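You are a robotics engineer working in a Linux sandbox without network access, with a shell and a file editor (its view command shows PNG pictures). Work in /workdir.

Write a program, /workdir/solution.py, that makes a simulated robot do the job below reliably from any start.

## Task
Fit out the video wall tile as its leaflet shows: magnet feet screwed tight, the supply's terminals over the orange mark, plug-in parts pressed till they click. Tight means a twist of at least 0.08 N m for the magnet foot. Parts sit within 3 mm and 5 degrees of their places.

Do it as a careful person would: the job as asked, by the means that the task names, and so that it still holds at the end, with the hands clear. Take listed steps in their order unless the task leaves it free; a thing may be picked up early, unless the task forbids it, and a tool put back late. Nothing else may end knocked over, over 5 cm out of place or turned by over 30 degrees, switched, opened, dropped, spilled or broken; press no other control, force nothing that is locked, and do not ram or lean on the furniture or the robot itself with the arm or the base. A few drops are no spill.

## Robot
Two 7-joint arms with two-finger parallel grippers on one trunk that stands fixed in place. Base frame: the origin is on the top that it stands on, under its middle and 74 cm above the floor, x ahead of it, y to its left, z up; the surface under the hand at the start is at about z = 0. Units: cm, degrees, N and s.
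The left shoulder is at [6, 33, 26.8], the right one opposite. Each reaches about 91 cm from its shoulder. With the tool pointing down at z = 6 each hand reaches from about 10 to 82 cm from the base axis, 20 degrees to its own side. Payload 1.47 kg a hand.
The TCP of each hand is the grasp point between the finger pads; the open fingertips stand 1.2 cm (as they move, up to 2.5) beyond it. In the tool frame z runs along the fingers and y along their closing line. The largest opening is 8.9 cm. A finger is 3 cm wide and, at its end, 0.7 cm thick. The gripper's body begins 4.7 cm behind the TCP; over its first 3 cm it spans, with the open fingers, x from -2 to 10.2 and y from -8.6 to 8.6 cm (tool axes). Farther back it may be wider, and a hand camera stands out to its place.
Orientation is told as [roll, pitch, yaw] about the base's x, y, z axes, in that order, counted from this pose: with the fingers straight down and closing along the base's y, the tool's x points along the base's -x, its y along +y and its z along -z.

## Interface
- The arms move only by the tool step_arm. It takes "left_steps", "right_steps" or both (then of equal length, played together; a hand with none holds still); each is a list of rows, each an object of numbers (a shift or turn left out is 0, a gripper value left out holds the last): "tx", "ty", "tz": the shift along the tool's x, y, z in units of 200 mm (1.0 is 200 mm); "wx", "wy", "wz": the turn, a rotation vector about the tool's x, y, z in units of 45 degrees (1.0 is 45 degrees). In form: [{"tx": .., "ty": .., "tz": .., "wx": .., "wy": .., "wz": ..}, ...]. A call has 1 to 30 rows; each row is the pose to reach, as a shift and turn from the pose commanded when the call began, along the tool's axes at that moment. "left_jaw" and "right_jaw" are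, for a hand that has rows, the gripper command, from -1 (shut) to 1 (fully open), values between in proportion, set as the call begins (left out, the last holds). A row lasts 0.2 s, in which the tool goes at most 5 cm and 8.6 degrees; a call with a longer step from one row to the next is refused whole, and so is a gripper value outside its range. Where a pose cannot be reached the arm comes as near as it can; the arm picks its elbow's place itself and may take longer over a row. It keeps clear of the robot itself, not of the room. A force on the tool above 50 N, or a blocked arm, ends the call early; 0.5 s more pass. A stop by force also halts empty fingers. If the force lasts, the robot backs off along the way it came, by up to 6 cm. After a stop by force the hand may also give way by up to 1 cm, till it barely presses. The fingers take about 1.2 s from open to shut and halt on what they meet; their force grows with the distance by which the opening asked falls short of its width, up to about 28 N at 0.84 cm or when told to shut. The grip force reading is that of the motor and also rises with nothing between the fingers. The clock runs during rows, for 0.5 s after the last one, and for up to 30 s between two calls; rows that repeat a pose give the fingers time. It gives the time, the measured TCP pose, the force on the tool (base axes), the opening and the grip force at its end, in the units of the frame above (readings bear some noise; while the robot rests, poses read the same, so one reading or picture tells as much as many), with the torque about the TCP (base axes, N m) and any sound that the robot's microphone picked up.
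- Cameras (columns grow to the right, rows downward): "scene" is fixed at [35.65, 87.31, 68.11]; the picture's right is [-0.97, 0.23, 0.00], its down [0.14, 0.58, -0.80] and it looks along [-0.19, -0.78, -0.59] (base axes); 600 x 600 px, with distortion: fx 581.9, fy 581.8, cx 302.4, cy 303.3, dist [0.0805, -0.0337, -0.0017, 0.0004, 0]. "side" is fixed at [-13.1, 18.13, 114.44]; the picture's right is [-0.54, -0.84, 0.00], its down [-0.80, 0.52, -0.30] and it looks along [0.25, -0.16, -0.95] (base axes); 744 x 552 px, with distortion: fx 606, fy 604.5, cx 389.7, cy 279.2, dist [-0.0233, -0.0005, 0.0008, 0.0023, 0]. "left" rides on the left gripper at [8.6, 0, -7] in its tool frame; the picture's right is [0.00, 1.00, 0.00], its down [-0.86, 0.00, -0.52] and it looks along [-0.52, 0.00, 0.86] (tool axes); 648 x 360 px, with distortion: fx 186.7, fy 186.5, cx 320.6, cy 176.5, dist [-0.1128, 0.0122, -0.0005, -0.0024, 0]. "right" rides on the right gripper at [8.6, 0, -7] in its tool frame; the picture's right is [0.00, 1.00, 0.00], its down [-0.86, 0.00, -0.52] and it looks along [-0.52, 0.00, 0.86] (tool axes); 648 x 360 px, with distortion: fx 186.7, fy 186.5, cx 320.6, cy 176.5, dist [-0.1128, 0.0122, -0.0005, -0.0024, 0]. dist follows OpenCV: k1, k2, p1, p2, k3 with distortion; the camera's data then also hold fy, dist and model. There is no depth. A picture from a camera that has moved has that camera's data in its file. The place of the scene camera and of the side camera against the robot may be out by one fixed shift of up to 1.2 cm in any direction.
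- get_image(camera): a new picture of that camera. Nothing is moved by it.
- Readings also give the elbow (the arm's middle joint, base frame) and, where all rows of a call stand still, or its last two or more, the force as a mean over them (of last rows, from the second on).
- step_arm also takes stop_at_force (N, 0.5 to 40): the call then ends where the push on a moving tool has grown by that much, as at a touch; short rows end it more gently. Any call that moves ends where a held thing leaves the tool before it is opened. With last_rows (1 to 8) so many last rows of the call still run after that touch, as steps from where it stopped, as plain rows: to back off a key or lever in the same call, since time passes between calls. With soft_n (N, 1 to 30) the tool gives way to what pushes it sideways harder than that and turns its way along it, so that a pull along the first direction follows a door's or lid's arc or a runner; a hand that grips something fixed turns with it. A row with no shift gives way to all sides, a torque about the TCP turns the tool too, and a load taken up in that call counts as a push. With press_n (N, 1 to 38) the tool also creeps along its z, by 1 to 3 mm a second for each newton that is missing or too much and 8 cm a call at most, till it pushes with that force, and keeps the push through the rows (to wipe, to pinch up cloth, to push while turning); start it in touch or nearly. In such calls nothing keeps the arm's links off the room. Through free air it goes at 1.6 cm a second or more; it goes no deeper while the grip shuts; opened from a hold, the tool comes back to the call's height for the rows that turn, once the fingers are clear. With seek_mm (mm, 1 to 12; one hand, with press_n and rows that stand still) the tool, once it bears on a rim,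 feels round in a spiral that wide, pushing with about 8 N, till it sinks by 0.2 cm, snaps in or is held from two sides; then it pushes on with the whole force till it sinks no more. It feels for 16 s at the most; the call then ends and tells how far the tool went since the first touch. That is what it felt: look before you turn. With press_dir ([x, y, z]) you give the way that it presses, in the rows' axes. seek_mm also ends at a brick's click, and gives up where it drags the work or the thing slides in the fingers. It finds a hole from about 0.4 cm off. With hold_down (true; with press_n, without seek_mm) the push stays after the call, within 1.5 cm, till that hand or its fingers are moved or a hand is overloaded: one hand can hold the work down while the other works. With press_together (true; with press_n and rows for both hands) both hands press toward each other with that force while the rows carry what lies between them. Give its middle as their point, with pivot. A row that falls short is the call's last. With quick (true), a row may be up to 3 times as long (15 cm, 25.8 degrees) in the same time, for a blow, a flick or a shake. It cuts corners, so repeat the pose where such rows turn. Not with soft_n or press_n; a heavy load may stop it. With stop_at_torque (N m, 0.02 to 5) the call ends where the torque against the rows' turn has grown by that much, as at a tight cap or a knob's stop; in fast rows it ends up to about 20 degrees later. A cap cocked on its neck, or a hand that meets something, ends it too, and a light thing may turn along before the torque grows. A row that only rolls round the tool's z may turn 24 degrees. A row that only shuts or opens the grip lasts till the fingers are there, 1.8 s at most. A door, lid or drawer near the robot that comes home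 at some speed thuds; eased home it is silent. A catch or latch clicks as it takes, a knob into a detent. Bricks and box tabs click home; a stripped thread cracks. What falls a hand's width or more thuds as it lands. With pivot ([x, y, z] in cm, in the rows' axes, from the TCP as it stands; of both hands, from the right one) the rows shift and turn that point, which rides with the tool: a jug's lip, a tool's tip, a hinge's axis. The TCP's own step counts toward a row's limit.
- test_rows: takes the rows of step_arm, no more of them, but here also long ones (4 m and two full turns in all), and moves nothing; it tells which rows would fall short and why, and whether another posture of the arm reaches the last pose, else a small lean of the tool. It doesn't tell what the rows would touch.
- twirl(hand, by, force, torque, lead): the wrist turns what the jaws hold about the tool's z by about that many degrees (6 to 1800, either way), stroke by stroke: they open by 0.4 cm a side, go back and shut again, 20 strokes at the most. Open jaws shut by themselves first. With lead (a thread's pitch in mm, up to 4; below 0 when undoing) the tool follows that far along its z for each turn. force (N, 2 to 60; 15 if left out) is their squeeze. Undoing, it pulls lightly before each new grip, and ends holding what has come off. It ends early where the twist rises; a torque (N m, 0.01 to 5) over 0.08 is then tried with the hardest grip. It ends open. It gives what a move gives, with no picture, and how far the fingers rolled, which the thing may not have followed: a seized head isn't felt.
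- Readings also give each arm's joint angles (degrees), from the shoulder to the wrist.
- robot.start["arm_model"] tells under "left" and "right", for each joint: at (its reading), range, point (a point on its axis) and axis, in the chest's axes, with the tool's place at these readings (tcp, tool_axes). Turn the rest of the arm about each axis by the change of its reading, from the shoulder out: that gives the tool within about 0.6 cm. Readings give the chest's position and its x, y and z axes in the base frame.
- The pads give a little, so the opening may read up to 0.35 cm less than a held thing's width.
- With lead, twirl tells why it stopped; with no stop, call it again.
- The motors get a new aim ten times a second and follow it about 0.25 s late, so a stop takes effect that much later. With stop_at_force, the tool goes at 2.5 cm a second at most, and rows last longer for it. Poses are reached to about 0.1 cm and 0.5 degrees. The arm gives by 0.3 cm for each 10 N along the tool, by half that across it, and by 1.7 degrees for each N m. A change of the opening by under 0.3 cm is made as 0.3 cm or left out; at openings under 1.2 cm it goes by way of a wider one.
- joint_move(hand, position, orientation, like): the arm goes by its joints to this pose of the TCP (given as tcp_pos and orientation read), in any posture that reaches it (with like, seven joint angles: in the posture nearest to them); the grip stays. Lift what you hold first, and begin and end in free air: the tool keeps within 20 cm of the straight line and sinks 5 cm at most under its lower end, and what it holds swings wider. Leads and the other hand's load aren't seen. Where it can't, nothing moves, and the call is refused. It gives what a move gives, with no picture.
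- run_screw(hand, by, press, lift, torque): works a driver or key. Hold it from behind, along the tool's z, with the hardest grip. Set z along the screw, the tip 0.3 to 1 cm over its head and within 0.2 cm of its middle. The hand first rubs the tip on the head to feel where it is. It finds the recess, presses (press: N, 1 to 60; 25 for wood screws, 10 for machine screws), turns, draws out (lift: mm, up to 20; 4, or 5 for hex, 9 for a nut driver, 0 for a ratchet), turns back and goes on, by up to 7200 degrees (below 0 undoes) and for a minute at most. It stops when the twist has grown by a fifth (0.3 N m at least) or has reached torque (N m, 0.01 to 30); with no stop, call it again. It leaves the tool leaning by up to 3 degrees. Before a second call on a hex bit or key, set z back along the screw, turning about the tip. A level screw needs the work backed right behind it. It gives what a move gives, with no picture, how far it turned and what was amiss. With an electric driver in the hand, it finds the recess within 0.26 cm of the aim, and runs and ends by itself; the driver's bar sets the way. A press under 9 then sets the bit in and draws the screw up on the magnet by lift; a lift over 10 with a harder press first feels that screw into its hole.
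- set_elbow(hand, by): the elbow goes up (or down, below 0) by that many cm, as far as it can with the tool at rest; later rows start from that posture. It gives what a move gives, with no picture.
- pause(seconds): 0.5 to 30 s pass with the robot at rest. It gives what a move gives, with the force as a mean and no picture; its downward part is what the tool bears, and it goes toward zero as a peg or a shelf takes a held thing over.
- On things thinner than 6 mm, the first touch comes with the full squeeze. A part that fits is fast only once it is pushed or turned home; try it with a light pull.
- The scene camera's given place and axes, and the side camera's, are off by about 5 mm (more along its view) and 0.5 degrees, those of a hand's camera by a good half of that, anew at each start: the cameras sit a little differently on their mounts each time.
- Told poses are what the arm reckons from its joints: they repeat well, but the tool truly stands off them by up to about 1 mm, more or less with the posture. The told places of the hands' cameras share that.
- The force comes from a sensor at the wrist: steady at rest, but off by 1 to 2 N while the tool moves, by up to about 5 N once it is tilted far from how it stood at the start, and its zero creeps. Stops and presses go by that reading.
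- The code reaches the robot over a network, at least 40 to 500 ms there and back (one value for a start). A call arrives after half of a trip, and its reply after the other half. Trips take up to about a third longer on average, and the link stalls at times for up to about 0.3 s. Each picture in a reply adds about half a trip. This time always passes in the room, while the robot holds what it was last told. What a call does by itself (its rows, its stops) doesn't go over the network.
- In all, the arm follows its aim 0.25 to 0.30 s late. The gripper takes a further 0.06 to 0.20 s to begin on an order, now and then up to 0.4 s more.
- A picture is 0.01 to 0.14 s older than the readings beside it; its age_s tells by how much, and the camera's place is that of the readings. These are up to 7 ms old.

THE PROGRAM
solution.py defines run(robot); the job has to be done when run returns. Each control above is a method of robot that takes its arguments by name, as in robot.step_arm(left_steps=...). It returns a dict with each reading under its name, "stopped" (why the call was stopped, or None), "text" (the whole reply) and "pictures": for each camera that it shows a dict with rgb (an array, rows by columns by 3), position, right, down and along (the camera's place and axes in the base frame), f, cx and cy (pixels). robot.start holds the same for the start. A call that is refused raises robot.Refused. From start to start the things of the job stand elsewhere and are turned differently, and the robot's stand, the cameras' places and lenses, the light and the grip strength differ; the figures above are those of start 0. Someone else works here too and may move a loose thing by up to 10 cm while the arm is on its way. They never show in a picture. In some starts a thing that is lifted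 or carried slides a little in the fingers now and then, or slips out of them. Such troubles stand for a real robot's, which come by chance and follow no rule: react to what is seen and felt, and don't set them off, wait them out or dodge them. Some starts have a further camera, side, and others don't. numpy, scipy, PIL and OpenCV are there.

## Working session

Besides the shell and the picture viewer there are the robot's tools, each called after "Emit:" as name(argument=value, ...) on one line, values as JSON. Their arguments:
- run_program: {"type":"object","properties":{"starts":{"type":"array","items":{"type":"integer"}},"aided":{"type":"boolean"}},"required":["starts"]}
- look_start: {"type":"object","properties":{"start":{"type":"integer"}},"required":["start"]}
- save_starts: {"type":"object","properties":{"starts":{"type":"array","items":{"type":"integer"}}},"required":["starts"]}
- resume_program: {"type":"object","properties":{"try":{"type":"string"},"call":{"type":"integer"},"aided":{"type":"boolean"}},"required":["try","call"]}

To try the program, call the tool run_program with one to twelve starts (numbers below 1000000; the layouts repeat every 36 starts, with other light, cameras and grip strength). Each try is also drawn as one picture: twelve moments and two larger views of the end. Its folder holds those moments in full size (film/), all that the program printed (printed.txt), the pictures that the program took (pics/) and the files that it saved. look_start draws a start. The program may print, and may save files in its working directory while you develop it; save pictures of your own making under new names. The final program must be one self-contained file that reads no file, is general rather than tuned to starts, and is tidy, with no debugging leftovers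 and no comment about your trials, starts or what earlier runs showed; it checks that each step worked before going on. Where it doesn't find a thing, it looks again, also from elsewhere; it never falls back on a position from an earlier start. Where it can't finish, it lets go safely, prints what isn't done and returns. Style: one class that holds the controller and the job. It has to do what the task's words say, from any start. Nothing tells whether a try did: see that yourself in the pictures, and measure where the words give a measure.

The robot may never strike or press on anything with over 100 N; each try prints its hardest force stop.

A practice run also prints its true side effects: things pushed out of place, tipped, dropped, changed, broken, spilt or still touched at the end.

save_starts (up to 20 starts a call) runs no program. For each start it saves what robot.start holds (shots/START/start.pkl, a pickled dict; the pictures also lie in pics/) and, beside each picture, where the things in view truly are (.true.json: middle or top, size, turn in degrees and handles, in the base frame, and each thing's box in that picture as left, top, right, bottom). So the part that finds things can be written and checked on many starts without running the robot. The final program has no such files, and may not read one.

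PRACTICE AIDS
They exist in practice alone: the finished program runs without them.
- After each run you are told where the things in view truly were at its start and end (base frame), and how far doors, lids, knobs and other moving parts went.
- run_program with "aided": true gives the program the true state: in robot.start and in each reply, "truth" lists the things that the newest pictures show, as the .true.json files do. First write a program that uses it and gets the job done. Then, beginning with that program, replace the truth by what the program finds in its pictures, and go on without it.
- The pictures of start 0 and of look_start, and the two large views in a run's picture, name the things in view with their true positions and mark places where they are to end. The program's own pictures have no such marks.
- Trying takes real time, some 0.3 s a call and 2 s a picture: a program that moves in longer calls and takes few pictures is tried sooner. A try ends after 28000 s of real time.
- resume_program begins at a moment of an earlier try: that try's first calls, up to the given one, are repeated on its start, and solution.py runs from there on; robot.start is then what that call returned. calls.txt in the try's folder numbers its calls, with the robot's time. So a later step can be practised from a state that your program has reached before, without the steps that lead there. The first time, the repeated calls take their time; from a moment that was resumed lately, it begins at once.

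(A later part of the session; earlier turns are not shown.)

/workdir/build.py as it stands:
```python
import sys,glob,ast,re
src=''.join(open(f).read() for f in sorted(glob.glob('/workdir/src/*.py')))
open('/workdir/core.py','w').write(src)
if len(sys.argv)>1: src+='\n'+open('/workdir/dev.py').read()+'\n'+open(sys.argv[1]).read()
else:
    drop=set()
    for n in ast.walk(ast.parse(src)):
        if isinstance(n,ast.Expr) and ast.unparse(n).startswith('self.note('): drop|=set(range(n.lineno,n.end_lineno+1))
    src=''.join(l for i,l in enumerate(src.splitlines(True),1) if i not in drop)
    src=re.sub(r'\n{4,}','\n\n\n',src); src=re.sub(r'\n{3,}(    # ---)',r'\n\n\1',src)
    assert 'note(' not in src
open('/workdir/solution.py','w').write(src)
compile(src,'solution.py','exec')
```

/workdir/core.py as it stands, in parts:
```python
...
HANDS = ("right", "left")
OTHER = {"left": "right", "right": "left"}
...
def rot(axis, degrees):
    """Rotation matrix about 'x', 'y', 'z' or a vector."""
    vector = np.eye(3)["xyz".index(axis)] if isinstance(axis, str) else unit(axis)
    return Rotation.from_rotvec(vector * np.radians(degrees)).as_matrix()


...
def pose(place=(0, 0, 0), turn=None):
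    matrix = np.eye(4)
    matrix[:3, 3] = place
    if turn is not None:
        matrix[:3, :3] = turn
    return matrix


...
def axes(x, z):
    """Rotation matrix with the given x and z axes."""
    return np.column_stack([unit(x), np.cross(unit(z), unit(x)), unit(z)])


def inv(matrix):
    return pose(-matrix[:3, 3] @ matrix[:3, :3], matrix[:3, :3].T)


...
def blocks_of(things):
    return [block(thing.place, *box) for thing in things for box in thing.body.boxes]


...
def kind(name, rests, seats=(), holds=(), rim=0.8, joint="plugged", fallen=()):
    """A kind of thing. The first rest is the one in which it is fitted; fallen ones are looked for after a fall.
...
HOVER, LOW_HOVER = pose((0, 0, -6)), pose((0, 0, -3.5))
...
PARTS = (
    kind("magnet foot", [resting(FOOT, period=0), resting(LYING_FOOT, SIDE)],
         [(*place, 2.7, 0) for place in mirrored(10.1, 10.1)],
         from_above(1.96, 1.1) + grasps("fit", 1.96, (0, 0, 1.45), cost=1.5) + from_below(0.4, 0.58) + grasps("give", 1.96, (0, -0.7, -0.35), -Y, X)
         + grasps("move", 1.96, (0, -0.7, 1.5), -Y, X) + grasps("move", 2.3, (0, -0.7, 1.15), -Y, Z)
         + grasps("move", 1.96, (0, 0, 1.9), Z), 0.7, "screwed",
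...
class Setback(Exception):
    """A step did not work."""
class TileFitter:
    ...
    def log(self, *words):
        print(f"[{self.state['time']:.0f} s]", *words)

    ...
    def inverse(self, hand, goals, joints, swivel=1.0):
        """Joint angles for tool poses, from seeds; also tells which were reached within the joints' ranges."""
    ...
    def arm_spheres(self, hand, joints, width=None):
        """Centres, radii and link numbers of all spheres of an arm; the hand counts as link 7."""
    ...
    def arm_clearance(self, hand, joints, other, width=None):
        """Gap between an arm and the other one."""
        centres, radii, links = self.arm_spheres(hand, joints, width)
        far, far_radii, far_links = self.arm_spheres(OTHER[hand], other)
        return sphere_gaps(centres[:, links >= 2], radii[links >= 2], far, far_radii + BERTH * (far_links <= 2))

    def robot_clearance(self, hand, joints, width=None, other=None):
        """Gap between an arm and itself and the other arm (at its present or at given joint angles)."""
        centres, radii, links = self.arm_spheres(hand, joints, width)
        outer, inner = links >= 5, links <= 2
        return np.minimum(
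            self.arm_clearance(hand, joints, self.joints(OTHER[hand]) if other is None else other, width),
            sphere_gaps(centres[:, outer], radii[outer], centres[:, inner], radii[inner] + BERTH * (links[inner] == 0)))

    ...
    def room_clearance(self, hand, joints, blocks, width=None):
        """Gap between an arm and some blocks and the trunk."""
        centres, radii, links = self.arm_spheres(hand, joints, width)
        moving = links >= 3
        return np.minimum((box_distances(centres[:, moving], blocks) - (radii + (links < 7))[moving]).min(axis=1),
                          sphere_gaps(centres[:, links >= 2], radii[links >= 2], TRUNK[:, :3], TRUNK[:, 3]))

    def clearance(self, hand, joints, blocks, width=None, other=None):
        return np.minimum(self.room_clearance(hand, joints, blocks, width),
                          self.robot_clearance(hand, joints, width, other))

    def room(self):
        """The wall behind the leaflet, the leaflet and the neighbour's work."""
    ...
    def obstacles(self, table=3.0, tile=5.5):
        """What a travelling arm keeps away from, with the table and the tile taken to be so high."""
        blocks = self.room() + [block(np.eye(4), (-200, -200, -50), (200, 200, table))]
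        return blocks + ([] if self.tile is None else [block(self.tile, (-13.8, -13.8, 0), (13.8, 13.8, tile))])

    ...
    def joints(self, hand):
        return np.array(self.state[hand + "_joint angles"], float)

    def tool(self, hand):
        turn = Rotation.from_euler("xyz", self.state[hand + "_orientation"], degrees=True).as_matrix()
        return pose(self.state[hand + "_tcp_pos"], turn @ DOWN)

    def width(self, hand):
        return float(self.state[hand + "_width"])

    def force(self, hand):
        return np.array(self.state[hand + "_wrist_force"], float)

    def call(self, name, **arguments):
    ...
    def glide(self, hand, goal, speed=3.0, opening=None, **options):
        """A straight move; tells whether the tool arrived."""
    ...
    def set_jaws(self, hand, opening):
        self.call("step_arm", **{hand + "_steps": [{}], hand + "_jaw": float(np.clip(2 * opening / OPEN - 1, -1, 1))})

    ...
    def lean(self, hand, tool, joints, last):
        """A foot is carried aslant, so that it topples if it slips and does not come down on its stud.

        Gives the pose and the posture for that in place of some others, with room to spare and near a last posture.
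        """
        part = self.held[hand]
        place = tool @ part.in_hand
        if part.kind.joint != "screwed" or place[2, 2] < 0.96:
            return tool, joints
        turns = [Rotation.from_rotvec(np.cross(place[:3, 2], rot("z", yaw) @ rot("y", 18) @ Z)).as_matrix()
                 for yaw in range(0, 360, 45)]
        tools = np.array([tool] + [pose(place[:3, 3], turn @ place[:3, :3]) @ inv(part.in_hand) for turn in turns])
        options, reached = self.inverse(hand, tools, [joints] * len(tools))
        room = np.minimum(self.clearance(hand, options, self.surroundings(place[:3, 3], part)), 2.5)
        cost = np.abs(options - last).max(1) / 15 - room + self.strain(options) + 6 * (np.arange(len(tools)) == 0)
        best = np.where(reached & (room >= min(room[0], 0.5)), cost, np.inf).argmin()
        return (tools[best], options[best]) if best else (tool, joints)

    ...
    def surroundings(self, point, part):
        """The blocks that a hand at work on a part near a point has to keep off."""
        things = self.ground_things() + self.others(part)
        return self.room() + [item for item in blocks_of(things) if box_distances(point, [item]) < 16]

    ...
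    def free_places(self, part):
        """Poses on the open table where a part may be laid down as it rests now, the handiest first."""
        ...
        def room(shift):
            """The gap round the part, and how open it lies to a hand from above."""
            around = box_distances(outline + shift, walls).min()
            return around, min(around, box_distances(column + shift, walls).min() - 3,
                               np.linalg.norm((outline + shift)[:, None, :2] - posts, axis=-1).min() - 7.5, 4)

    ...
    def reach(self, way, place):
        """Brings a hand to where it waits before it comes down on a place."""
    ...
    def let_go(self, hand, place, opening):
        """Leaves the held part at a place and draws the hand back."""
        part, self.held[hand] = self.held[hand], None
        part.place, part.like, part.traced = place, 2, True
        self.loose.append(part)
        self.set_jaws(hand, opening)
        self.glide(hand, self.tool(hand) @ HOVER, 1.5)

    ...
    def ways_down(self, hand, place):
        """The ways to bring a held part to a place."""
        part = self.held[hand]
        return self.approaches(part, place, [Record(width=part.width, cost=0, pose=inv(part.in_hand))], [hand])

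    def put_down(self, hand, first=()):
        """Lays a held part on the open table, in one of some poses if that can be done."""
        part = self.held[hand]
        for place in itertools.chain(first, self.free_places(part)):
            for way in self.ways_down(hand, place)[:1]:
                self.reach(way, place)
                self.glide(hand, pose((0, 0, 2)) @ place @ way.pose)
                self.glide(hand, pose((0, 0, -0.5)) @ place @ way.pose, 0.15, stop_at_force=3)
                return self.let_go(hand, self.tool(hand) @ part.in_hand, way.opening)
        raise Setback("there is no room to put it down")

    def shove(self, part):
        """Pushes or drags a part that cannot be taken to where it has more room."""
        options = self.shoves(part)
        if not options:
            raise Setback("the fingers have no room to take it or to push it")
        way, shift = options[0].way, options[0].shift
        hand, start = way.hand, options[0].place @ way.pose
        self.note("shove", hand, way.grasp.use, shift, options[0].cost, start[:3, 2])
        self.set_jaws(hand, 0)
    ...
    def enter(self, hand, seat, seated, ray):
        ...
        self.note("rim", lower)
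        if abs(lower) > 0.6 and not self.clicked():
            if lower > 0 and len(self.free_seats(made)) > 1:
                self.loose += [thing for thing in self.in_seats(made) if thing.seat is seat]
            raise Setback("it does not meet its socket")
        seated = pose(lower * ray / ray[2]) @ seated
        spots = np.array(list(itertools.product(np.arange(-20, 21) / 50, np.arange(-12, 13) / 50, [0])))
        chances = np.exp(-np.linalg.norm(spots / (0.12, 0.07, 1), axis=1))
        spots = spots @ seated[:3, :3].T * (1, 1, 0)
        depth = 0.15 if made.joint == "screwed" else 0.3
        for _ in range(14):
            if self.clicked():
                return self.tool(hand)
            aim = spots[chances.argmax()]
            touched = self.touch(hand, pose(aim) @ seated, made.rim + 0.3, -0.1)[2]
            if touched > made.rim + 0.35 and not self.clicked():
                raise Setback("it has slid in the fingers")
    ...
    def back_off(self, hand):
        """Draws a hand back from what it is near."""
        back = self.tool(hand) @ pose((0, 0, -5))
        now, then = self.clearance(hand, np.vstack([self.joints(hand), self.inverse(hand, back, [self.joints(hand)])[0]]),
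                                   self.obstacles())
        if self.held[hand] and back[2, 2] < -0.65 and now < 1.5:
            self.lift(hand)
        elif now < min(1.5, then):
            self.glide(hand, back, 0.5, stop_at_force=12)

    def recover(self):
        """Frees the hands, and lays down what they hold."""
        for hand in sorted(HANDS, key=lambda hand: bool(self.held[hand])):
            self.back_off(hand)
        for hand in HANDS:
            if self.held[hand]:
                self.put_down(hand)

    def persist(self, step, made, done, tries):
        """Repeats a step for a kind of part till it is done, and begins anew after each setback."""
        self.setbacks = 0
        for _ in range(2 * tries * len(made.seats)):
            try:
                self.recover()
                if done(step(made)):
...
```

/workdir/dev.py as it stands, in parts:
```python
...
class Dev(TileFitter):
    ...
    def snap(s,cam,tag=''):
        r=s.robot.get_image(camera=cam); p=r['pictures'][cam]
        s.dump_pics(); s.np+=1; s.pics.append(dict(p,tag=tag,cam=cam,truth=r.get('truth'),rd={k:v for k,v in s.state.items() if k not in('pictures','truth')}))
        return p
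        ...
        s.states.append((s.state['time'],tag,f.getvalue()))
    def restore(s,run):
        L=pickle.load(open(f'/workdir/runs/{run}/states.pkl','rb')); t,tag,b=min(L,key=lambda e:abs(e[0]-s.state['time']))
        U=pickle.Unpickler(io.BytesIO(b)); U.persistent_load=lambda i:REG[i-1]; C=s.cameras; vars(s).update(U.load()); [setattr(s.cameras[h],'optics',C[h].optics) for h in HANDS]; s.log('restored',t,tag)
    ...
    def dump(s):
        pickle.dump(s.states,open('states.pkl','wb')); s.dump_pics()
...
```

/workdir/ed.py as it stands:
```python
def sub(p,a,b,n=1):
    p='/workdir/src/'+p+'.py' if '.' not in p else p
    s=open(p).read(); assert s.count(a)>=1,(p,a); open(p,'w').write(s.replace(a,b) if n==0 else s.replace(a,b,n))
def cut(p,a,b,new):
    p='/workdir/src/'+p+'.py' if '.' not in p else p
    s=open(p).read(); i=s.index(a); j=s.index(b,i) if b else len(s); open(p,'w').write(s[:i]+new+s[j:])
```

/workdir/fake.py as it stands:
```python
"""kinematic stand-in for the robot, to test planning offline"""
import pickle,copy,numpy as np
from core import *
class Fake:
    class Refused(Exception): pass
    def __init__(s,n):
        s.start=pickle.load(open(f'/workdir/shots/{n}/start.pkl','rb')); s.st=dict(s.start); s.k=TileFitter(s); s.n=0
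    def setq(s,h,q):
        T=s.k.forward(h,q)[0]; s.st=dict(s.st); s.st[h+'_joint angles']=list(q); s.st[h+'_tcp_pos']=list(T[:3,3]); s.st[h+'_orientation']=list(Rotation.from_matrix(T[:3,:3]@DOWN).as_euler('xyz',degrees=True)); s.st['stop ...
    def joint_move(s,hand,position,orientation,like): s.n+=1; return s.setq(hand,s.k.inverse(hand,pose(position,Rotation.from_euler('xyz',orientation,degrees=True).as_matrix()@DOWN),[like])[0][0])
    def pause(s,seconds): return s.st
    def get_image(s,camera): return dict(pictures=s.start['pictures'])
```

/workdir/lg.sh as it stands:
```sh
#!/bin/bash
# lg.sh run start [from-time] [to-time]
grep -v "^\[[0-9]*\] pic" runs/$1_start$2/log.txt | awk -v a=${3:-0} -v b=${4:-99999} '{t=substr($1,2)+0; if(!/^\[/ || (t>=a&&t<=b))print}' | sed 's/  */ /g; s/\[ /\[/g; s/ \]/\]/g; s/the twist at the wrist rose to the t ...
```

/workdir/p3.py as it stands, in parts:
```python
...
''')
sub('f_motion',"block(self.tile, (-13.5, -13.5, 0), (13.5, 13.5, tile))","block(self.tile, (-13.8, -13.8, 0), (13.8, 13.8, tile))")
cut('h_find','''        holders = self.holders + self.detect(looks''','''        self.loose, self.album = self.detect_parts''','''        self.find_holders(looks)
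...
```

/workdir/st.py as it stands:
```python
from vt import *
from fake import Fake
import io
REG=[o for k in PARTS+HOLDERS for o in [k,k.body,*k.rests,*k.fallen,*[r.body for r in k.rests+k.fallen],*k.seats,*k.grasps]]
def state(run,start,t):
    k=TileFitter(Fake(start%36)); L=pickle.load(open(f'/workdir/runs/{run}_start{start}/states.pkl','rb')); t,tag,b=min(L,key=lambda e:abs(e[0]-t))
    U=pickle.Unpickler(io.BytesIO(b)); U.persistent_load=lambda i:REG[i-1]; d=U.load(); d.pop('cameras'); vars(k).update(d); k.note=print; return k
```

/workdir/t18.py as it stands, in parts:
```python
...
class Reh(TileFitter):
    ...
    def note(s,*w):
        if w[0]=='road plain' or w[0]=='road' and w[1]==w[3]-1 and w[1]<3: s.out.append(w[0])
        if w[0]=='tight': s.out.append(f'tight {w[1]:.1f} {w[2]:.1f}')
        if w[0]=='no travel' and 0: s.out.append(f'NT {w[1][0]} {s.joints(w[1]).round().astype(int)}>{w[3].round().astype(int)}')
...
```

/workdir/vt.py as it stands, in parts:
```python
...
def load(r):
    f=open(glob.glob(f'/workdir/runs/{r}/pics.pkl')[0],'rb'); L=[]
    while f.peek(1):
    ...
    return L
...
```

```bash
cd /workdir; ./lg.sh 060 146 560 1130 | cut -c1-250 | head -70
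```

```text
[570] turned 2145.0 tight 
[570] at [0.05 -0.14 -0.05]
[573] foot fitted
[573] -- foot
[584] measured 0 [57.76 17.65 1.17] [1.63 1.61 1.16] 0.0
[602] take left fit 1.96 3.46 [0.08 0.] 0.83 0.77 1.87
[619] road 11 False 3
[635] TRUE left [-0.06 0.04 0.01] tilt 1 0.36
[635] in hand [-0.03 -0.01] 0.45 0.76 0.75
[641] rim 0.02
[645] probe [0. 0.] [-0.06 -0.] 0.27 0.27
[812] turned 2378.0 tight 
[812] at [-0.11 0.05 -0.04]
[815] foot fitted
[815] -- foot
[828] measured 0 [8.03 21.68 1.15] [1.55 1.28 1.02] 0.0
[839] take left move 1.96 3.46 [0.15 0.] 0.62 0.5 3.5
[851] road 11 False 3
[868] TRUE left [0.09 0.01 -0.09] tilt 2 0.28
[868] in hand [-0.05 -0.] 0.99 0.46 0.49
[874] rim 0.04
[878] probe [0. 0.] [-0.53 0.01] -0.0 -0.0
[884] probe [0.04 0.] [-0.47 0.01] -0.01 -0.01
[890] probe [0.01 -0.08] [-0.5 -0.11] 0.01 0.01
[896] probe [-0.01 0.1] [-0.52 0.14] -0.01 -0.01
[902] probe [0.07 -0.06] [-0.44 -0.] 0.01 0.01
[907] probe [-0.08 -0.06] [-0.58 0.] -0.01 -0.01
[912] probe [0.06 0.1] [-0.45 0.16] -0.01 -0.01
[918] probe [0.07 -0.1] [-0.45 -0.12] 0.01 0.01
[923] probe [0.1 0.06] [-0.39 0.13] 0.03 0.03
[928] probe [0.11 -0.04] [-0.38 -0.03] 0.01 0.01
[934] probe [-0.08 -0.1] [-0.57 -0.07] 0.03 0.03
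[939] probe [-0.09 0.1] [-0.6 0.14] -0.0 -0.0
[944] probe [-0.14 0.04] [-0.66 0.04] 0.07 0.07
[950] probe [0.1 -0.12] [-0.42 -0.04] -0.01 -0.01
[950] foot: it does not go into its socket
[954] road 7 True 3
[972] -- foot
[982] measured 2 [15.98 -6.03 1.15] [0.02 0.02 0.02] 179.75
[982] foot: it is not where it was thought to be
[982] -- foot
[1005] measured 1 [57.64 -29.53 0.87] [0.76 0.76 0.75] 90.0
[1014] measured 1 [57.67 -28.83 0.86] [0.67 0.65 0.65] 90.0
[1014] foot: it is not where it was thought to be
[1014] -- foot
[1032] measured 1 [59.87 -29.08 1.22] [0.55 0.55 0.54] 90.0
[1032] foot: it is not where it was thought to be
[1032] -- foot
[1045] measured 1 [23.63 4.36 1.81] [0.64 0.43 0.41] TILTED 99.3
[1045] foot: it is not where it was thought to be
[1045] -- foot
[1085] refused right [22.94 -62.42 38.84] [-104.05 -18. -4.05 108.4 -0.6 89.5 0.3] 43.15
[1085] refused right [9.48 -68.73 39.05] [-104.05 -18. -4.05 108.4 -0.6 89.5 0.3] 21.58
[1085] refused right [1.77 -69.65 39.09] [-104.05 -18. -4.05 108.4 -0.6 89.5 0.3] 10.79
[1088] refused right [9.48 -68.73 39.05] [-93.26 -19.9 -2.89 110.1 -0.38 89.67 0.07] 10.79
[1090] refused right [22.94 -62.42 38.84] [-82.47 -21.8 -1.72 111.8 -0.15 89.85 -0.15] 21.57
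[1090] refused right [16.64 -66.26 38.96] [-82.47 -21.8 -1.72 111.8 -0.15 89.85 -0.15] 10.79
[1091] refused right [22.94 -62.42 38.84] [-71.69 -23.7 -0.56 113.5 0.07 90.03 -0.38] 10.79
[1091] no travel right True [-60.9 -25.6 0.6 115.2 0.3 90.2 -0.6]
```

```bash
cd /workdir; cat > t72.py <<'E'
from st import *
for s,t in ((143,102),(147,586)):
    L=load(f'060_start{s}'); p=min(L,key=lambda p:abs(p['rd']['time']-t)); rd=p['rd']
    k=state('060',s,t-30); k.state=dict(k.state,**rd)
    print(s,rd['time'],*[(h,np.array(rd[h+'_joint angles']),rd[h+'_tcp_pos'],rd[h+'_elbow']) for h in HANDS],sep='\n ')
    h='right' if s==143 else 'left'; q=np.array([77.,16.1,6.1,122.7,-19.5,54.1,8.1] if s==143 else [79,48.7,-2.1,66.5,-2.2,82.1,48.8])
    print(k.arm_clearance(h,q,k.joints(OTHER[h])),k.robot_clearance(h,q),k.room_clearance(h,q,k.room()))
    c,r,l=k.arm_spheres(h,q); C,R,Lk=k.arm_spheres(OTHER[h],k.joints(OTHER[h]))
    D=np.linalg.norm(c[0][:,None]-C[0],axis=-1)-r[:,None]-R; D[l<2]=99
    for a in range(2,8):
        d=D[l==a]; i,j=np.unravel_index(d.argmin(),d.shape); print('  link',a,'other link',Lk[j],d.min().round(1),c[0][l==a][i],C[0][j])
E
python3 t72.py; ls runs/060_start143/film
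```

```text
143
 102.0
 ('right', array([ 65.7,   5.3,   9.3, 134.6,  -1.3,  40.2, -12.7]), [17.27, 9.06, 9.68], [8.5, -25.51, 55.51])
 ('left', array([-60.3, -25.7,   0.3, 115.3,   0.2,  90.2,  -0.1]), [23.05, 62.32, 38.79], [2.1, 26.09, 55.51])
[0.12] [0.12] [6.8]
  link 2 other link 2 44.8 [  7.21 -27.88  45.04] [ 1.95 25.83 43.91]
  link 3 other link 3 37.5 [  8.43 -20.13  53.51] [ 2.04 25.95 51.91]
  link 4 other link 3 25.5 [ 9.96 -7.3  50.57] [ 1.99 25.89 48.38]
  link 5 other link 2 8.3 [13.08  8.38 33.26] [11.92 25.14 34.9 ]
  link 6 other link 2 1.5 [10.62 15.66 31.61] [11.92 25.14 34.9 ]
  link 7 other link 0 6.3 [14.81 20.98 13.47] [ 6.04 32.99 14.79]
147
 586.3
 ('right', array([-151.8,  -10.2,   -4.4,  101.6,   -0.9,   88.6,    0.9]), [-32.65, -49.45, 38.81], [5.89, -32.62, 56.59])
 ('left', array([ 77.1,  29. ,  -1.3, 100. ,   0.9,  51.1,  45.4]), [20.0, -23.16, 9.66], [10.29, 14.69, 49.89])
[1.68] [1.68] [11.33]
  link 2 other link 4 38.0 [ 8.72 19.   39.35] [  2.2  -24.39  56.51]
  link 3 other link 4 27.5 [11.04  8.07 42.24] [  2.2  -24.39  56.51]
  link 4 other link 4 17.1 [13.77 -4.65 44.67] [  2.2  -24.39  56.51]
  link 5 other link 2 3.2 [ 17.13 -25.66  34.58] [  7.72 -32.07  37.64]
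  link 6 other link 2 3.1 [ 20.18 -32.66  32.92] [ 11.66 -40.17  35.67]
  link 7 other link 1 3.8 [ 17.92 -33.98  23.87] [  8.36 -37.4   26.81]
00_0s.png
01_12s.png
02_33s.png
03_48s.png
04_87s.png
05_99s.png
06_120s.png
07_134s.png
08_158s.png
09_176s.png
10_206s.png
11_219s.png
```

View /workdir/runs/060_start143/film.png

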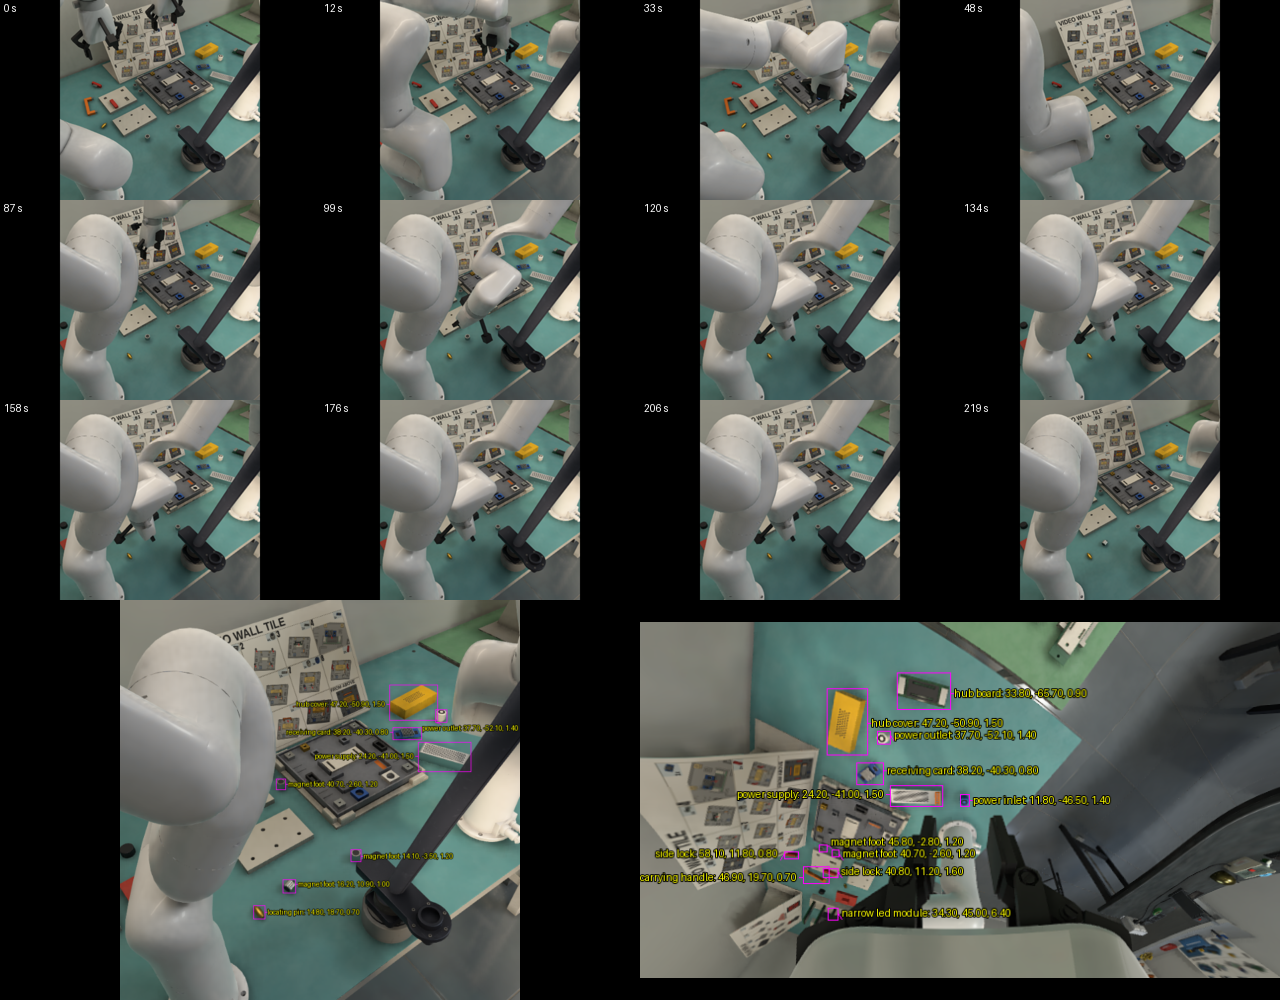

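```bash
cd /workdir; cat t60.py; python3 t60.py 060 146 "magnet foot" 940 1300 | cut -c1-200 | head -50; grep -n -E " 9[5-7][0-9]\.[0-9] s" runs/060_start146/calls.txt | tr '\n' ';'
```

```text
import pickle,sys,numpy as np
np.set_printoptions(precision=1,suppress=True)
run,s,name,t0,t1=sys.argv[1:6]
f=open(f'runs/{run}_start{s}/pics.pkl','rb'); seen=set()
while f.peek(1):
    p=pickle.load(f); t=p['rd']['time']
    if float(t0)<=t<=float(t1):
        for x in p['truth'] or []:
            if name in x['name']:
                k=tuple(np.round(np.array(x['centre'])*2))
                if k not in seen: seen.add(k); print(f'{t:.0f}',p['tag'],np.array(x['centre']),x['tilt'])
977 examine [16.1 -6.8 -1.5] 0
977 examine [ 26.4 -19.1   3.9] 0
977 examine [46.6  1.1  3.9] 0
977 examine [26.4  1.1  3.9] 0
982 examine [16.4 -7.6 -1.4] 1
990 examine [15.7 -7.8 -1.3] 4
1005 examine [16.2 -9.5 -1.5] 0
1014 examine [ 16.8 -11.   -1.5] 0
1023 examine [ 17.  -12.5  -1.5] 0
1040 examine [ 16.6 -13.1  -1.4] 1
1061 see_again [ 15.9 -13.9  -1.4] 1
1067 see_again [ 15.8 -14.4  -1.5] 0
1072 see_again [ 16.  -15.2  -1.5] 0
1083 see_again [ 16.2 -16.7  -1.4] 1
1104 see_again [ 15.8 -20.4  -1.5] 0
1113 see_again [ 15.3 -20.8  -1.5] 0
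1121 see_again [ 14.9 -21.7  -1.5] 0
1129 see_again [ 14.7 -22.4  -1.4] 0
1138 see_again [ 14.1 -24.1  -1.4] 0
1148 see_again [ 13.2 -25.2  -1.4] 1
1154 examine [ 13.  -25.3  -1.5] 0
1160 examine [ 12.6 -25.8  -1.5] 0
1168 examine [ 11.9 -26.6  -1.4] 0
1174 examine [ 11.6 -27.   -1.5] 0
1181 examine [-105.5  -90.8  -73. ] 90
1188 examine [-164.6 -117.5  -73. ] 90
348:348 950.5 s step_arm;349:349 952.5 s step_arm;350:350 954.2 s step_arm;351:351 956.0 s joint_move;352:352 957.2 s joint_move;353:353 958.5 s joint_move;354:354 959.6 s joint_move;355:355 960.7 s joint_move;356:356 961.7 s joint_move;357:357 962.9 s joint_move;358:358 964.0 s joint_move;359:359 964.1 s test_rows;360:360 965.0 s step_arm;361:361 968.8 s step_arm;362:362 970.0 s step_arm;363:363 971.5 s step_arm;364:364 973.9 s joint_move;365:365 975.5 s step_arm;366:366 976.7 s pause;367:367 976.8 s get_image;
```

```bash
cd /workdir; cat > job6.py <<'E'
def run(robot):
    s=Dev(robot); h='left'
    def tell(tag):
        s.call('pause',seconds=.5); p=s.snap(h); T=s.tool(h)
        t=min([t for t in s.pics[-1]['truth'] if 'foot' in t['name']],key=lambda t:np.linalg.norm(t['centre']-T[:3,3]))
        s.log(tag,T[:3,3],s.force(h),s.width(h),np.array(t['centre']),t['tilt']); return t
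    t=tell('start'); T=s.tool(h)
    s.glide(h,pose((0,0,1.45-t['centre'][2]))@T,.3); tell('near'); T=s.tool(h)
    for i in range(1,9):
        s.glide(h,pose((0,0,-.1*i))@T,.1); tell(i)
    s.set_jaws(h,3.4); tell('open'); tell('later')
    s.dump()
E
python3 build.py job6.py
```

```text
(no output)
```

Emit:
resume_program(try="060_start146", call=360, aided=true)

```text
start 146: the program ran to its end; ended at 993 s after 36 calls; force stops 0; side effects: none; picture: runs/061_start146/film.png
truly, at the start (base frame, cm): power supply middle [41.0, -56.2, 1.5], turned -45.0 degrees; hub cover middle [27.4, -33.9, 1.5], turned -57.0 degrees; magnet foot middle [7.9, 21.7, 1.2], turned -114.0 degrees; magnet foot middle [57.7, 17.6, 1.2], turned -58.0 degrees; magnet foot middle [11.8, -1.0, 1.2], turned -176.0 degrees; magnet foot middle [16.5, 1.6, 1.2], turned 114.0 degrees; locating pin middle [20.0, 5.4, 0.7], turned -170.0 degrees; locating pin middle [33.0, 8.3, 0.7], turned -64.0 degrees; side lock middle [39.5, 31.7, 0.8], turned -99.0 degrees; side lock middle [18.9, 21.6, 0.8], turned -42.0 degrees; power inlet middle [59.9, -37.5, 1.4], turned -8.0 degrees; power outlet middle [51.9, -46.1, 1.4], turned -175.0 degrees; carrying handle middle [43.7, 23.3, 0.7], turned -2.0 degrees; hub board middle [13.7, -48.3, 0.9], turned 176.0 degrees; receiving card middle [44.2, -35.3, 0.8], turned 108.0 degrees; tile leaflet middle [62.4, -9.0, 13.3], turned -90.0 degrees
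truly, at the end (base frame, cm): power supply middle [41.0, -56.2, 1.5], turned -45.0 degrees; hub cover middle [27.4, -33.9, 1.5], turned -57.0 degrees; magnet foot middle [16.3, -7.6, 1.0], turned -165.0 degrees; magnet foot middle [26.4, -19.1, 3.9], turned -22.0 degrees; magnet foot middle [46.6, 1.1, 3.9], turned 155.0 degrees; magnet foot middle [26.4, 1.1, 3.9], turned -16.0 degrees; locating pin middle [20.0, 5.4, 0.7], turned -170.0 degrees; locating pin middle [33.0, 8.3, 0.7], turned -64.0 degrees; side lock middle [39.5, 31.7, 0.8], turned -99.0 degrees; side lock middle [18.9, 21.6, 0.8], turned -42.0 degrees; power inlet middle [59.9, -37.5, 1.4], turned -8.0 degrees; power outlet middle [51.9, -46.1, 1.4], turned -175.0 degrees; carrying handle middle [43.7, 23.3, 0.7], turned -2.0 degrees; hub board middle [13.7, -48.3, 0.9], turned 176.0 degrees; receiving card middle [44.2, -35.3, 0.8], turned 108.0 degrees; video wall tile middle [36.5, -9.0, 2.2], turned -90.0 degrees
```

```bash
cd /workdir; cat runs/061_start146/log.txt
```

```text
[966] start [16.25 -7.16  5.92] [-0.5 -0.2  0.9] 1.97 [15.9 -6.1  3. ] 5
[970] near [16.27 -7.23  4.39] [-0.6 -0.3  0.4] 1.97 [15.9 -6.1  1.5] 5
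[972] 1 [16.27 -7.22  4.29] [-0.7 -0.3  0.7] 1.97 [15.9 -6.1  1.4] 5
[974] 2 [16.27 -7.23  4.18] [-0.6 -0.1  0.5] 1.97 [15.9 -6.1  1.3] 5
[976] 3 [16.27 -7.23  4.18] [-0.7 -0.2  0.6] 1.97 [15.9 -6.1  1.3] 5
[978] 4 [16.29 -7.23  4.04] [-0.2 -0.5  3.7] 1.97 [15.9 -6.1  1.2] 5
[981] 5 [16.29 -7.25  4.04] [-0.6  0.8  7. ] 1.97 [15.9 -6.2  1.2] 5
[983] 6 [16.28 -7.31  4.02] [-1.1  0.1 13.6] 1.97 [15.9 -6.2  1.2] 7
[986] 7 [16.32 -7.46  3.9 ] [ 0.2 -2.1 15.3] 1.97 [15.9 -6.3  1.1] 12
[989] 8 [16.31 -7.36  3.64] [ 0.1 -2.4 17.1] 1.97 [15.9 -6.2  1.1] 11
[992] open [16.3  -7.34  3.64] [-0.5  0.   1.2] 3.4 [16.3 -7.6  1. ] 90
[993] later [16.3  -7.34  3.64] [-0.4 -0.2  1.2] 3.4 [16.3 -7.6  1. ] 90
```

```bash
cd /workdir; cat > job6.py <<'E'
def run(robot):
    s=Dev(robot); h='left'; s.log(robot.start['stopped'],s.force(h))
    def tell(tag):
        p=s.snap(h); T=s.tool(h)
        t=min([t for t in s.pics[-1]['truth'] if 'foot' in t['name']],key=lambda t:np.linalg.norm(t['centre']-T[:3,3]))
        s.log(tag,T[:3,3],s.force(h),s.width(h),np.array(t['centre']),t['tilt']); return t
    t=tell('start')
    s.set_jaws(h,3.46); tell('open'); s.glide(h,s.tool(h)@HOVER,1.5); tell('later')
    s.dump()
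E
python3 build.py job6.py; grep -n "" runs/060_start146/log.txt | sed -n '/^[0-9]*:\[95[0-9]/,/^[0-9]*:\[98/p' | cut -c1-200
```

```text
96:[950] probe [ 0.1  -0.12] [-0.42 -0.04] -0.01 -0.01
97:[950] magnet foot: it does not go into its socket
98:[954] road 7 True 3
99:[972] -- magnet foot
100:[977] pic 33 examine l
101:[982] pic 34 examine l
```

Emit:
resume_program(try="060_start146", call=361, aided=true)

```text
start 146: the program ran to its end; ended at 973 s after 7 calls; force stops 0; side effects: none; picture: runs/062_start146/film.png
truly, at the start (base frame, cm): power supply middle [41.0, -56.2, 1.5], turned -45.0 degrees; hub cover middle [27.4, -33.9, 1.5], turned -57.0 degrees; magnet foot middle [7.9, 21.7, 1.2], turned -114.0 degrees; magnet foot middle [57.7, 17.6, 1.2], turned -58.0 degrees; magnet foot middle [11.8, -1.0, 1.2], turned -176.0 degrees; magnet foot middle [16.5, 1.6, 1.2], turned 114.0 degrees; locating pin middle [20.0, 5.4, 0.7], turned -170.0 degrees; locating pin middle [33.0, 8.3, 0.7], turned -64.0 degrees; side lock middle [39.5, 31.7, 0.8], turned -99.0 degrees; side lock middle [18.9, 21.6, 0.8], turned -42.0 degrees; power inlet middle [59.9, -37.5, 1.4], turned -8.0 degrees; power outlet middle [51.9, -46.1, 1.4], turned -175.0 degrees; carrying handle middle [43.7, 23.3, 0.7], turned -2.0 degrees; hub board middle [13.7, -48.3, 0.9], turned 176.0 degrees; receiving card middle [44.2, -35.3, 0.8], turned 108.0 degrees; tile leaflet middle [62.4, -9.0, 13.3], turned -90.0 degrees
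truly, at the end (base frame, cm): power supply middle [41.0, -56.2, 1.5], turned -45.0 degrees; hub cover middle [27.4, -33.9, 1.5], turned -57.0 degrees; magnet foot middle [16.0, -6.2, -1.4], turned -109.0 degrees; magnet foot middle [26.4, -19.1, 3.9], turned -22.0 degrees; magnet foot middle [46.6, 1.1, 3.9], turned 155.0 degrees; magnet foot middle [26.4, 1.1, 3.9], turned -16.0 degrees; locating pin middle [20.0, 5.4, 0.7], turned -170.0 degrees; locating pin middle [33.0, 8.3, 0.7], turned -64.0 degrees; side lock middle [39.5, 31.7, 0.8], turned -99.0 degrees; side lock middle [18.9, 21.6, 0.8], turned -42.0 degrees; power inlet middle [59.9, -37.5, 1.4], turned -8.0 degrees; power outlet middle [51.9, -46.1, 1.4], turned -175.0 degrees; carrying handle middle [43.7, 23.3, 0.7], turned -2.0 degrees; hub board middle [13.7, -48.3, 0.9], turned 176.0 degrees; receiving card middle [44.2, -35.3, 0.8], turned 108.0 degrees; video wall tile middle [36.5, -9.0, 2.2], turned -90.0 degrees
```

```bash
cd /workdir; cat runs/062_start146/log.txt
```

```text
[969] stopped in row 16 (left hand): the force on the tool changed by as much as was asked; the commanded pose now lies on the row's line, as far along as the tool got [-0.7 -0.3  1.5]
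[969] start [16.27 -7.16  4.04] [-0.7 -0.3  1.5] 1.97 [15.9 -6.1  1.2] 5
[970] open [16.28 -7.16  4.04] [-0.4 -0.3  0.8] 3.47 [16.  -6.2 -0.2] 0
[972] later [ 17.36 -11.22   8.23] [-0.3 -0.2  1. ] 3.47 [16.  -6.2 -1.2] 5
```

```bash
cd /workdir; python3 - <<'E'
from ed import *
sub('f_motion','''        room = np.minimum(self.clearance(hand, options, self.surroundings(place[:3, 3], part)), 2.5)
''','''        higher = self.inverse(hand, tools @ HOVER, options)[0]
        room = np.minimum(self.clearance(hand, options, self.surroundings(place[:3, 3], part)),
                          np.minimum(self.robot_clearance(hand, higher) - 2, 2.5))
''')
sub('l_job','''            self.glide(hand, back, 0.5, stop_at_force=12)

''','''            self.glide(hand, back, 0.5, stop_at_force=12)
        self.sidestep(hand)

    def sidestep(self, hand):
        """Moves a hand level and away from the robot, where it is so near that its travels may be refused."""
        shifts = [np.zeros(3)] + [rot("z", yaw) @ (4 * X) for yaw in range(0, 360, 30)]
        tools = np.array([pose(shift) @ self.tool(hand) for shift in shifts])
        joints, reached = self.inverse(hand, tools, [self.joints(hand)] * len(tools))
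        own = self.robot_clearance(hand, joints)
        room = self.room_clearance(hand, joints, self.obstacles(0, 3.6) + blocks_of(self.holders + self.fitted + self.loose))
        gain = np.where(reached & (room > min(room[0], 1) - 0.1), own - own[0], 0)
        if own[0] < 4 and gain.max() > 1:
            self.note("sidestep", hand, own[0], gain.max())
            self.glide(hand, tools[gain.argmax()], 0.5, stop_at_force=8)

''')
sub('k_fit','spots = spots @ seated[:3, :3].T * (1, 1, 0)','spots = spots @ axes(np.cross(seated[:3, 1], Z), Z).T')
sub('j_hand','''        """Lays a held part on the open table, in one of some poses if that can be done."""
        part = self.held[hand]
''','''        """Lays a held part on the open table, in one of some poses if that can be done.

        A foot is not stood on its thin stud, but laid on its side or else aslant.
        """
        part = self.held[hand]
        if part.kind.joint == "screwed" and part.rest.pose[2, 2] > 0.5:
            on_side = abs(part.in_hand[2, 2]) < 0.74
            part.rest = part.kind.rests[1] if on_side else part.kind.fallen[1]
            part.body, first = part.rest.body, ()
''')
E
grep -n "def blocks_of" -A8 src/*.py; grep -n "def middle" -A4 src/*.py
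```

```text
src/b_vision.py:287:def blocks_of(things):
src/b_vision.py-288-    return [block(thing.place, *box) for thing in things for box in thing.body.boxes]
src/b_vision.py-289-
src/b_vision.py-290-
src/b_vision.py-291-def likeness(view, body, place, known):
src/b_vision.py-292-    """How well a picture shows the body at a place, and not round it: 1 at best, 0 if it is hidden."""
src/b_vision.py-293-    eye, centre = view.camera[:3, 3], carry(place, body.middle)
src/b_vision.py-294-    facing = axes(np.cross(view.camera[:3, 1], centre - eye), centre - eye)
src/b_vision.py-295-    steps = np.linspace(-1, 1, int(np.clip(14 * body.radius, 36, 64))) * (body.radius + 0.7)
src/b_vision.py:283:def middle(thing):
src/b_vision.py-284-    return carry(thing.place, thing.body.middle)
src/b_vision.py-285-
src/b_vision.py-286-
src/b_vision.py-287-def blocks_of(things):
```

```bash
cd /workdir; python3 - <<'E'
from ed import *
cut('j_hand','    def put_down(','    def shove(','''    def put_down(self, hand, first=()):
        """Lays a held part on the open table, in one of some poses if that can be done."""
        part = self.held[hand]
        places = itertools.chain(first, self.free_places(part))
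        if part.kind.joint == "screwed" and part.rest.pose[2, 2] > 0.5:
            # A foot is not stood on its thin stud alone, but aslant on stud and rim.
            part.rest, places = part.kind.fallen[1], (pose((0, 0, 0.3)) @ place for place in self.free_places(part))
            self.upset.append(part.kind.name)
        for place in places:
            for way in self.ways_down(hand, place)[:1]:
                self.reach(way, place)
                self.glide(hand, pose((0, 0, 2)) @ place @ way.pose)
                self.glide(hand, pose((0, 0, -0.6)) @ place @ way.pose, 0.15, stop_at_force=3)
                return self.let_go(hand, self.tool(hand) @ inv(way.pose), way.opening)
        raise Setback("there is no room to put it down")

''')
E
cat > job2.py <<'E'
CASES=[('060_start143',62,0),('060_start147',566,0),('060_start146',950,0)]
def run(robot):
    s=Dev(robot); name,t,i=min(CASES,key=lambda c:abs(c[1]-s.state['time'])); s.restore(name); made=PARTS[i]; n=len(s.fitted)
    s.failed={h:[] for h in HANDS}; s.misses=[]; s.slipped_at=None
    try:
        s.persist(s.advance,made,lambda _:len(s.fitted)>n,5)
    except Exception:
        import traceback; s.log(traceback.format_exc()); print('EXC')
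    s.dump()
E
python3 build.py job2.py; python3 - <<'E'
import pickle
for s in (143,147,146): print([(round(t),tag) for t,tag,b in pickle.load(open(f'runs/060_start{s}/states.pkl','rb'))][:9])
E
grep -E " (6[0-3]|11[0-9])\.[0-9] s" runs/060_start143/calls.txt | tr '\n' ';'; echo; grep -E " (56[4-7]|60[0-2])\.[0-9] s" runs/060_start147/calls.txt | tr '\n' ';'
```

```text
[(62, 'advance'), (115, 'install')]
[(69, 'advance'), (139, 'install'), (318, 'advance'), (379, 'install'), (566, 'advance'), (601, 'install')]
[(58, 'advance'), (111, 'advance'), (151, 'install'), (330, 'advance'), (394, 'install'), (573, 'advance'), (614, 'install'), (815, 'advance'), (851, 'install')]
42 60.7 s joint_move;43 61.9 s pause;44 62.0 s get_image;61 111.3 s step_arm;62 113.4 s step_arm;63 115.1 s step_arm;64 116.0 s test_rows;65 117.9 s step_arm;66 118.8 s step_arm;67 119.8 s test_rows;
147 564.2 s step_arm;148 566.1 s step_arm;167 600.6 s step_arm;168 601.6 s test_rows;
```

```bash
cd /workdir; python3 - <<'E'
from ed import *
cut('j_hand','        places = itertools.chain(first','            for way in self.ways_down(hand, place)[:1]:','''        # A foot is not stood on its thin stud alone, but aslant on stud and rim.
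        aslant = part.kind.joint == "screwed" and part.rest.pose[2, 2] > 0.5
        if aslant:
            part.rest, first = part.kind.fallen[1], ()
            self.upset.append(part.kind.name)
        for place in itertools.chain(first, self.free_places(part)):
            place = pose(0.3 * aslant * Z) @ place
''')
E
sed -i "s/^CASES=.*/CASES=[('060_start143',115,0),('060_start147',566,0),('060_start146',950,0)]/" job2.py; python3 build.py job2.py
```

```text
(no output)
```

Emit:
resume_program(try="060_start143", call=63, aided=true)

```text
start 143: the program ran to its end; ended at 399 s after 87 calls; force stops 0; side effects: none; picture: runs/063_start143/film.png
truly, at the start (base frame, cm): power supply middle [24.2, -41.0, 1.5], turned -153.0 degrees; hub cover middle [47.2, -50.9, 1.5], turned 94.0 degrees; magnet foot middle [14.1, -3.5, 1.2], turned -25.0 degrees; magnet foot middle [40.7, -2.6, 1.2], turned 19.0 degrees; magnet foot middle [45.8, -2.8, 1.2], turned 131.0 degrees; magnet foot middle [17.2, 9.0, 1.2], turned -60.0 degrees; locating pin middle [14.8, 18.7, 0.7], turned -179.0 degrees; locating pin middle [33.4, 19.9, 0.7], turned 115.0 degrees; side lock middle [40.8, 11.2, 1.6], turned -90.0 degrees; side lock middle [58.1, 11.8, 0.8], turned 115.0 degrees; power inlet middle [11.8, -46.5, 1.4], turned -110.0 degrees; power outlet middle [37.7, -52.1, 1.4], turned -80.0 degrees; carrying handle middle [46.9, 19.7, 0.7], turned 166.0 degrees; hub board middle [33.8, -65.7, 0.9], turned -165.0 degrees; receiving card middle [38.2, -40.3, 0.8], turned 62.0 degrees; tile leaflet middle [62.4, -19.0, 13.3], turned -90.0 degrees
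truly, at the end (base frame, cm): power supply middle [24.2, -41.0, 1.5], turned -153.0 degrees; hub cover middle [47.2, -50.9, 1.5], turned 94.0 degrees; magnet foot middle [14.1, -3.5, 1.2], turned -25.0 degrees; magnet foot middle [40.7, -2.6, 1.2], turned 19.0 degrees; magnet foot middle [45.8, -2.8, 1.2], turned 131.0 degrees; magnet foot middle [46.5, -8.9, 3.9], turned -64.0 degrees; locating pin middle [14.8, 18.7, 0.7], turned -179.0 degrees; locating pin middle [33.4, 19.9, 0.7], turned 115.0 degrees; side lock middle [40.8, 11.2, 1.6], turned -90.0 degrees; side lock middle [58.1, 11.8, 0.8], turned 115.0 degrees; power inlet middle [11.8, -46.5, 1.4], turned -110.0 degrees; power outlet middle [37.7, -52.1, 1.4], turned -80.0 degrees; carrying handle middle [46.9, 19.7, 0.7], turned 166.0 degrees; hub board middle [33.8, -65.7, 0.9], turned -165.0 degrees; receiving card middle [38.2, -40.3, 0.8], turned 62.0 degrees; video wall tile middle [36.5, -19.0, 2.2], turned -90.0 degrees
```

Emit:
resume_program(try="060_start146", call=348, aided=true)

```text
start 146: the program ran to its end; ended at 1054 s after 49 calls; force stops 0; side effects: none; picture: runs/064_start146/film.png
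truly, at the start (base frame, cm): power supply middle [41.0, -56.2, 1.5], turned -45.0 degrees; hub cover middle [27.4, -33.9, 1.5], turned -57.0 degrees; magnet foot middle [7.9, 21.7, 1.2], turned -114.0 degrees; magnet foot middle [57.7, 17.6, 1.2], turned -58.0 degrees; magnet foot middle [11.8, -1.0, 1.2], turned -176.0 degrees; magnet foot middle [16.5, 1.6, 1.2], turned 114.0 degrees; locating pin middle [20.0, 5.4, 0.7], turned -170.0 degrees; locating pin middle [33.0, 8.3, 0.7], turned -64.0 degrees; side lock middle [39.5, 31.7, 0.8], turned -99.0 degrees; side lock middle [18.9, 21.6, 0.8], turned -42.0 degrees; power inlet middle [59.9, -37.5, 1.4], turned -8.0 degrees; power outlet middle [51.9, -46.1, 1.4], turned -175.0 degrees; carrying handle middle [43.7, 23.3, 0.7], turned -2.0 degrees; hub board middle [13.7, -48.3, 0.9], turned 176.0 degrees; receiving card middle [44.2, -35.3, 0.8], turned 108.0 degrees; tile leaflet middle [62.4, -9.0, 13.3], turned -90.0 degrees
truly, at the end (base frame, cm): power supply middle [41.0, -56.2, 1.5], turned -45.0 degrees; hub cover middle [27.4, -33.9, 1.5], turned -57.0 degrees; magnet foot middle [26.4, -19.1, 3.9], turned -22.0 degrees; magnet foot middle [46.6, 1.1, 3.9], turned 155.0 degrees; magnet foot middle [26.4, 1.1, 3.9], turned -16.0 degrees; locating pin middle [20.0, 5.4, 0.7], turned -170.0 degrees; locating pin middle [33.0, 8.3, 0.7], turned -64.0 degrees; side lock middle [39.5, 31.7, 0.8], turned -99.0 degrees; side lock middle [18.9, 21.6, 0.8], turned -42.0 degrees; power inlet middle [59.9, -37.5, 1.4], turned -8.0 degrees; power outlet middle [51.9, -46.1, 1.4], turned -175.0 degrees; carrying handle middle [43.7, 23.3, 0.7], turned -2.0 degrees; hub board middle [13.7, -48.3, 0.9],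 turned 176.0 degrees; receiving card middle [44.2, -35.3, 0.8], turned 108.0 degrees; video wall tile middle [36.5, -9.0, 2.2], turned -90.0 degrees; tile leaflet middle [62.4, -9.0, 13.3], turned -90.0 degrees
```

```bash
cd /workdir; for r in 063_start143 064_start146; do echo == $r; grep -v "pic " runs/$r/log.txt | cut -c1-200; done; python3 t60.py 063 143 "magnet foot" 0 3000;  python3 t60.py 064 146 "magnet foot" 0 3000
```

```text
== 063_start143
[115] restored 115.1 install
[115] sidestep left 1.63 1.12
[123] sidestep right 0.26 3.91
[130] road 3 False 2
[143] -- magnet foot
[153] measured 3 [16.27  5.84  0.99] [1.3  1.3  1.09]  42.0
[160] measured 3 [16.34  5.89  0.99] [1.3  1.3  1.01]  42.0
[172] take right move 1.96 3.46 [0.05 0.  ] 0.84 0.83 1.23
[184] road 8 False 3
[197] TRUE right [-0.03 -0.03  0.1 ] tilt 2 0.21
[197] in hand [ 0.01 -0.  ] -6.42 1.0 1.0
[202] rim 0.07
[207] probe [0. 0.] [ 0.32 -0.06] 0.26 0.26
[207] at [0.   0.   0.44]
[220] top right 0.57
[396] turned 2135.0 the twist at the wrist rose to the torque asked for 
[396] at [ 0.02 -0.11  0.19]
[399] magnet foot fitted
== 064_start146
[950] restored 971.5 advance
[954] -- magnet foot
[960]   > step_arm l left_jaw=1.0 tcp [19.2 -0.5 12. ] F [ 0.6 -0.5  0.6] mean [0.51, -0.59, 0.44] M [ 0.08  0.05 -0.02] w 8.87 |  {'heard': 'thud'}
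[967] measured 3 [16.09 -5.83  0.99] [0.01 0.01 0.01]  41.96
[967] magnet foot: it is not where it was thought to be
[967] -- magnet foot
[991] measured 1 [ 57.49 -29.54   0.98] [0.75 0.7  0.65]  90.0
[1001] measured 1 [ 57.67 -29.53   0.7 ] [0.66 0.62 0.6 ]  90.0
[1001] magnet foot: it is not where it was thought to be
[1001] -- magnet foot
[1021] measured 1 [ 59.87 -29.03   0.98] [0.55 0.54 0.54]  90.0
[1021] magnet foot: it is not where it was thought to be
[1021] -- magnet foot
[1034] measured 1 [ 51.56 -45.68   0.98] [0.95 0.91 0.86]  90.0
[1040] measured 1 [ 52.19 -45.8    0.98] [0.89 0.82 0.81]  90.0
[1040] magnet foot: it is not where it was thought to be
[1040] -- magnet foot
[1054] measured 0 [ 53.68 -29.22   1.15] [0.09 0.08 0.06]  0.0
[1054] magnet foot: it is not where it was thought to be
148 examine [14.1 -3.5  1.2] 0
148 examine [40.7 -2.6  1.2] 0
148 examine [45.8 -2.8  1.2] 0
148 examine [16.3  5.9  0.9] 42
197 sight [46.6 -8.8  7.3] 2
961 examine [18.1 -2.1 -1.4] 3
961 examine [ 26.4 -19.1   3.9] 0
961 examine [46.6  1.1  3.9] 0
961 examine [26.4  1.1  3.9] 0
967 examine [18.  -2.8 -1.5] 0
976 examine [17.7 -4.1 -1.1] 5
991 examine [16.3 -3.7 -1.2] 5
1001 examine [16.3 -4.9 -1.5] 1
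1012 examine [15.5 -4.6 -1.4] 1
1021 examine [15.1 -5.3 -1.5] 0
1028 examine [14.8 -6.7 -1.5] 0
1034 examine [14.6 -7.6 -1.8] 2
1040 examine [14.4 -8.5 -1.5] 0
1048 examine [13.9 -9.4 -1.3] 4
```

```bash
cd /workdir; python3 - <<'E'
from ed import *
sub('dev.py','''def restore(s,run):''','''def restore(s,run,at=None):''')
sub('dev.py',"abs(e[0]-s.state['time']))","abs(e[0]-(at or s.state['time'])))")
sub('job2.py',"s.restore(name)","s.restore(name,t)")
E
sed -i "s/^CASES=.*/CASES=[('060_start147',566,0),('060_start146',851,0)]/" job2.py; python3 build.py job2.py
```

```text
(no output)
```

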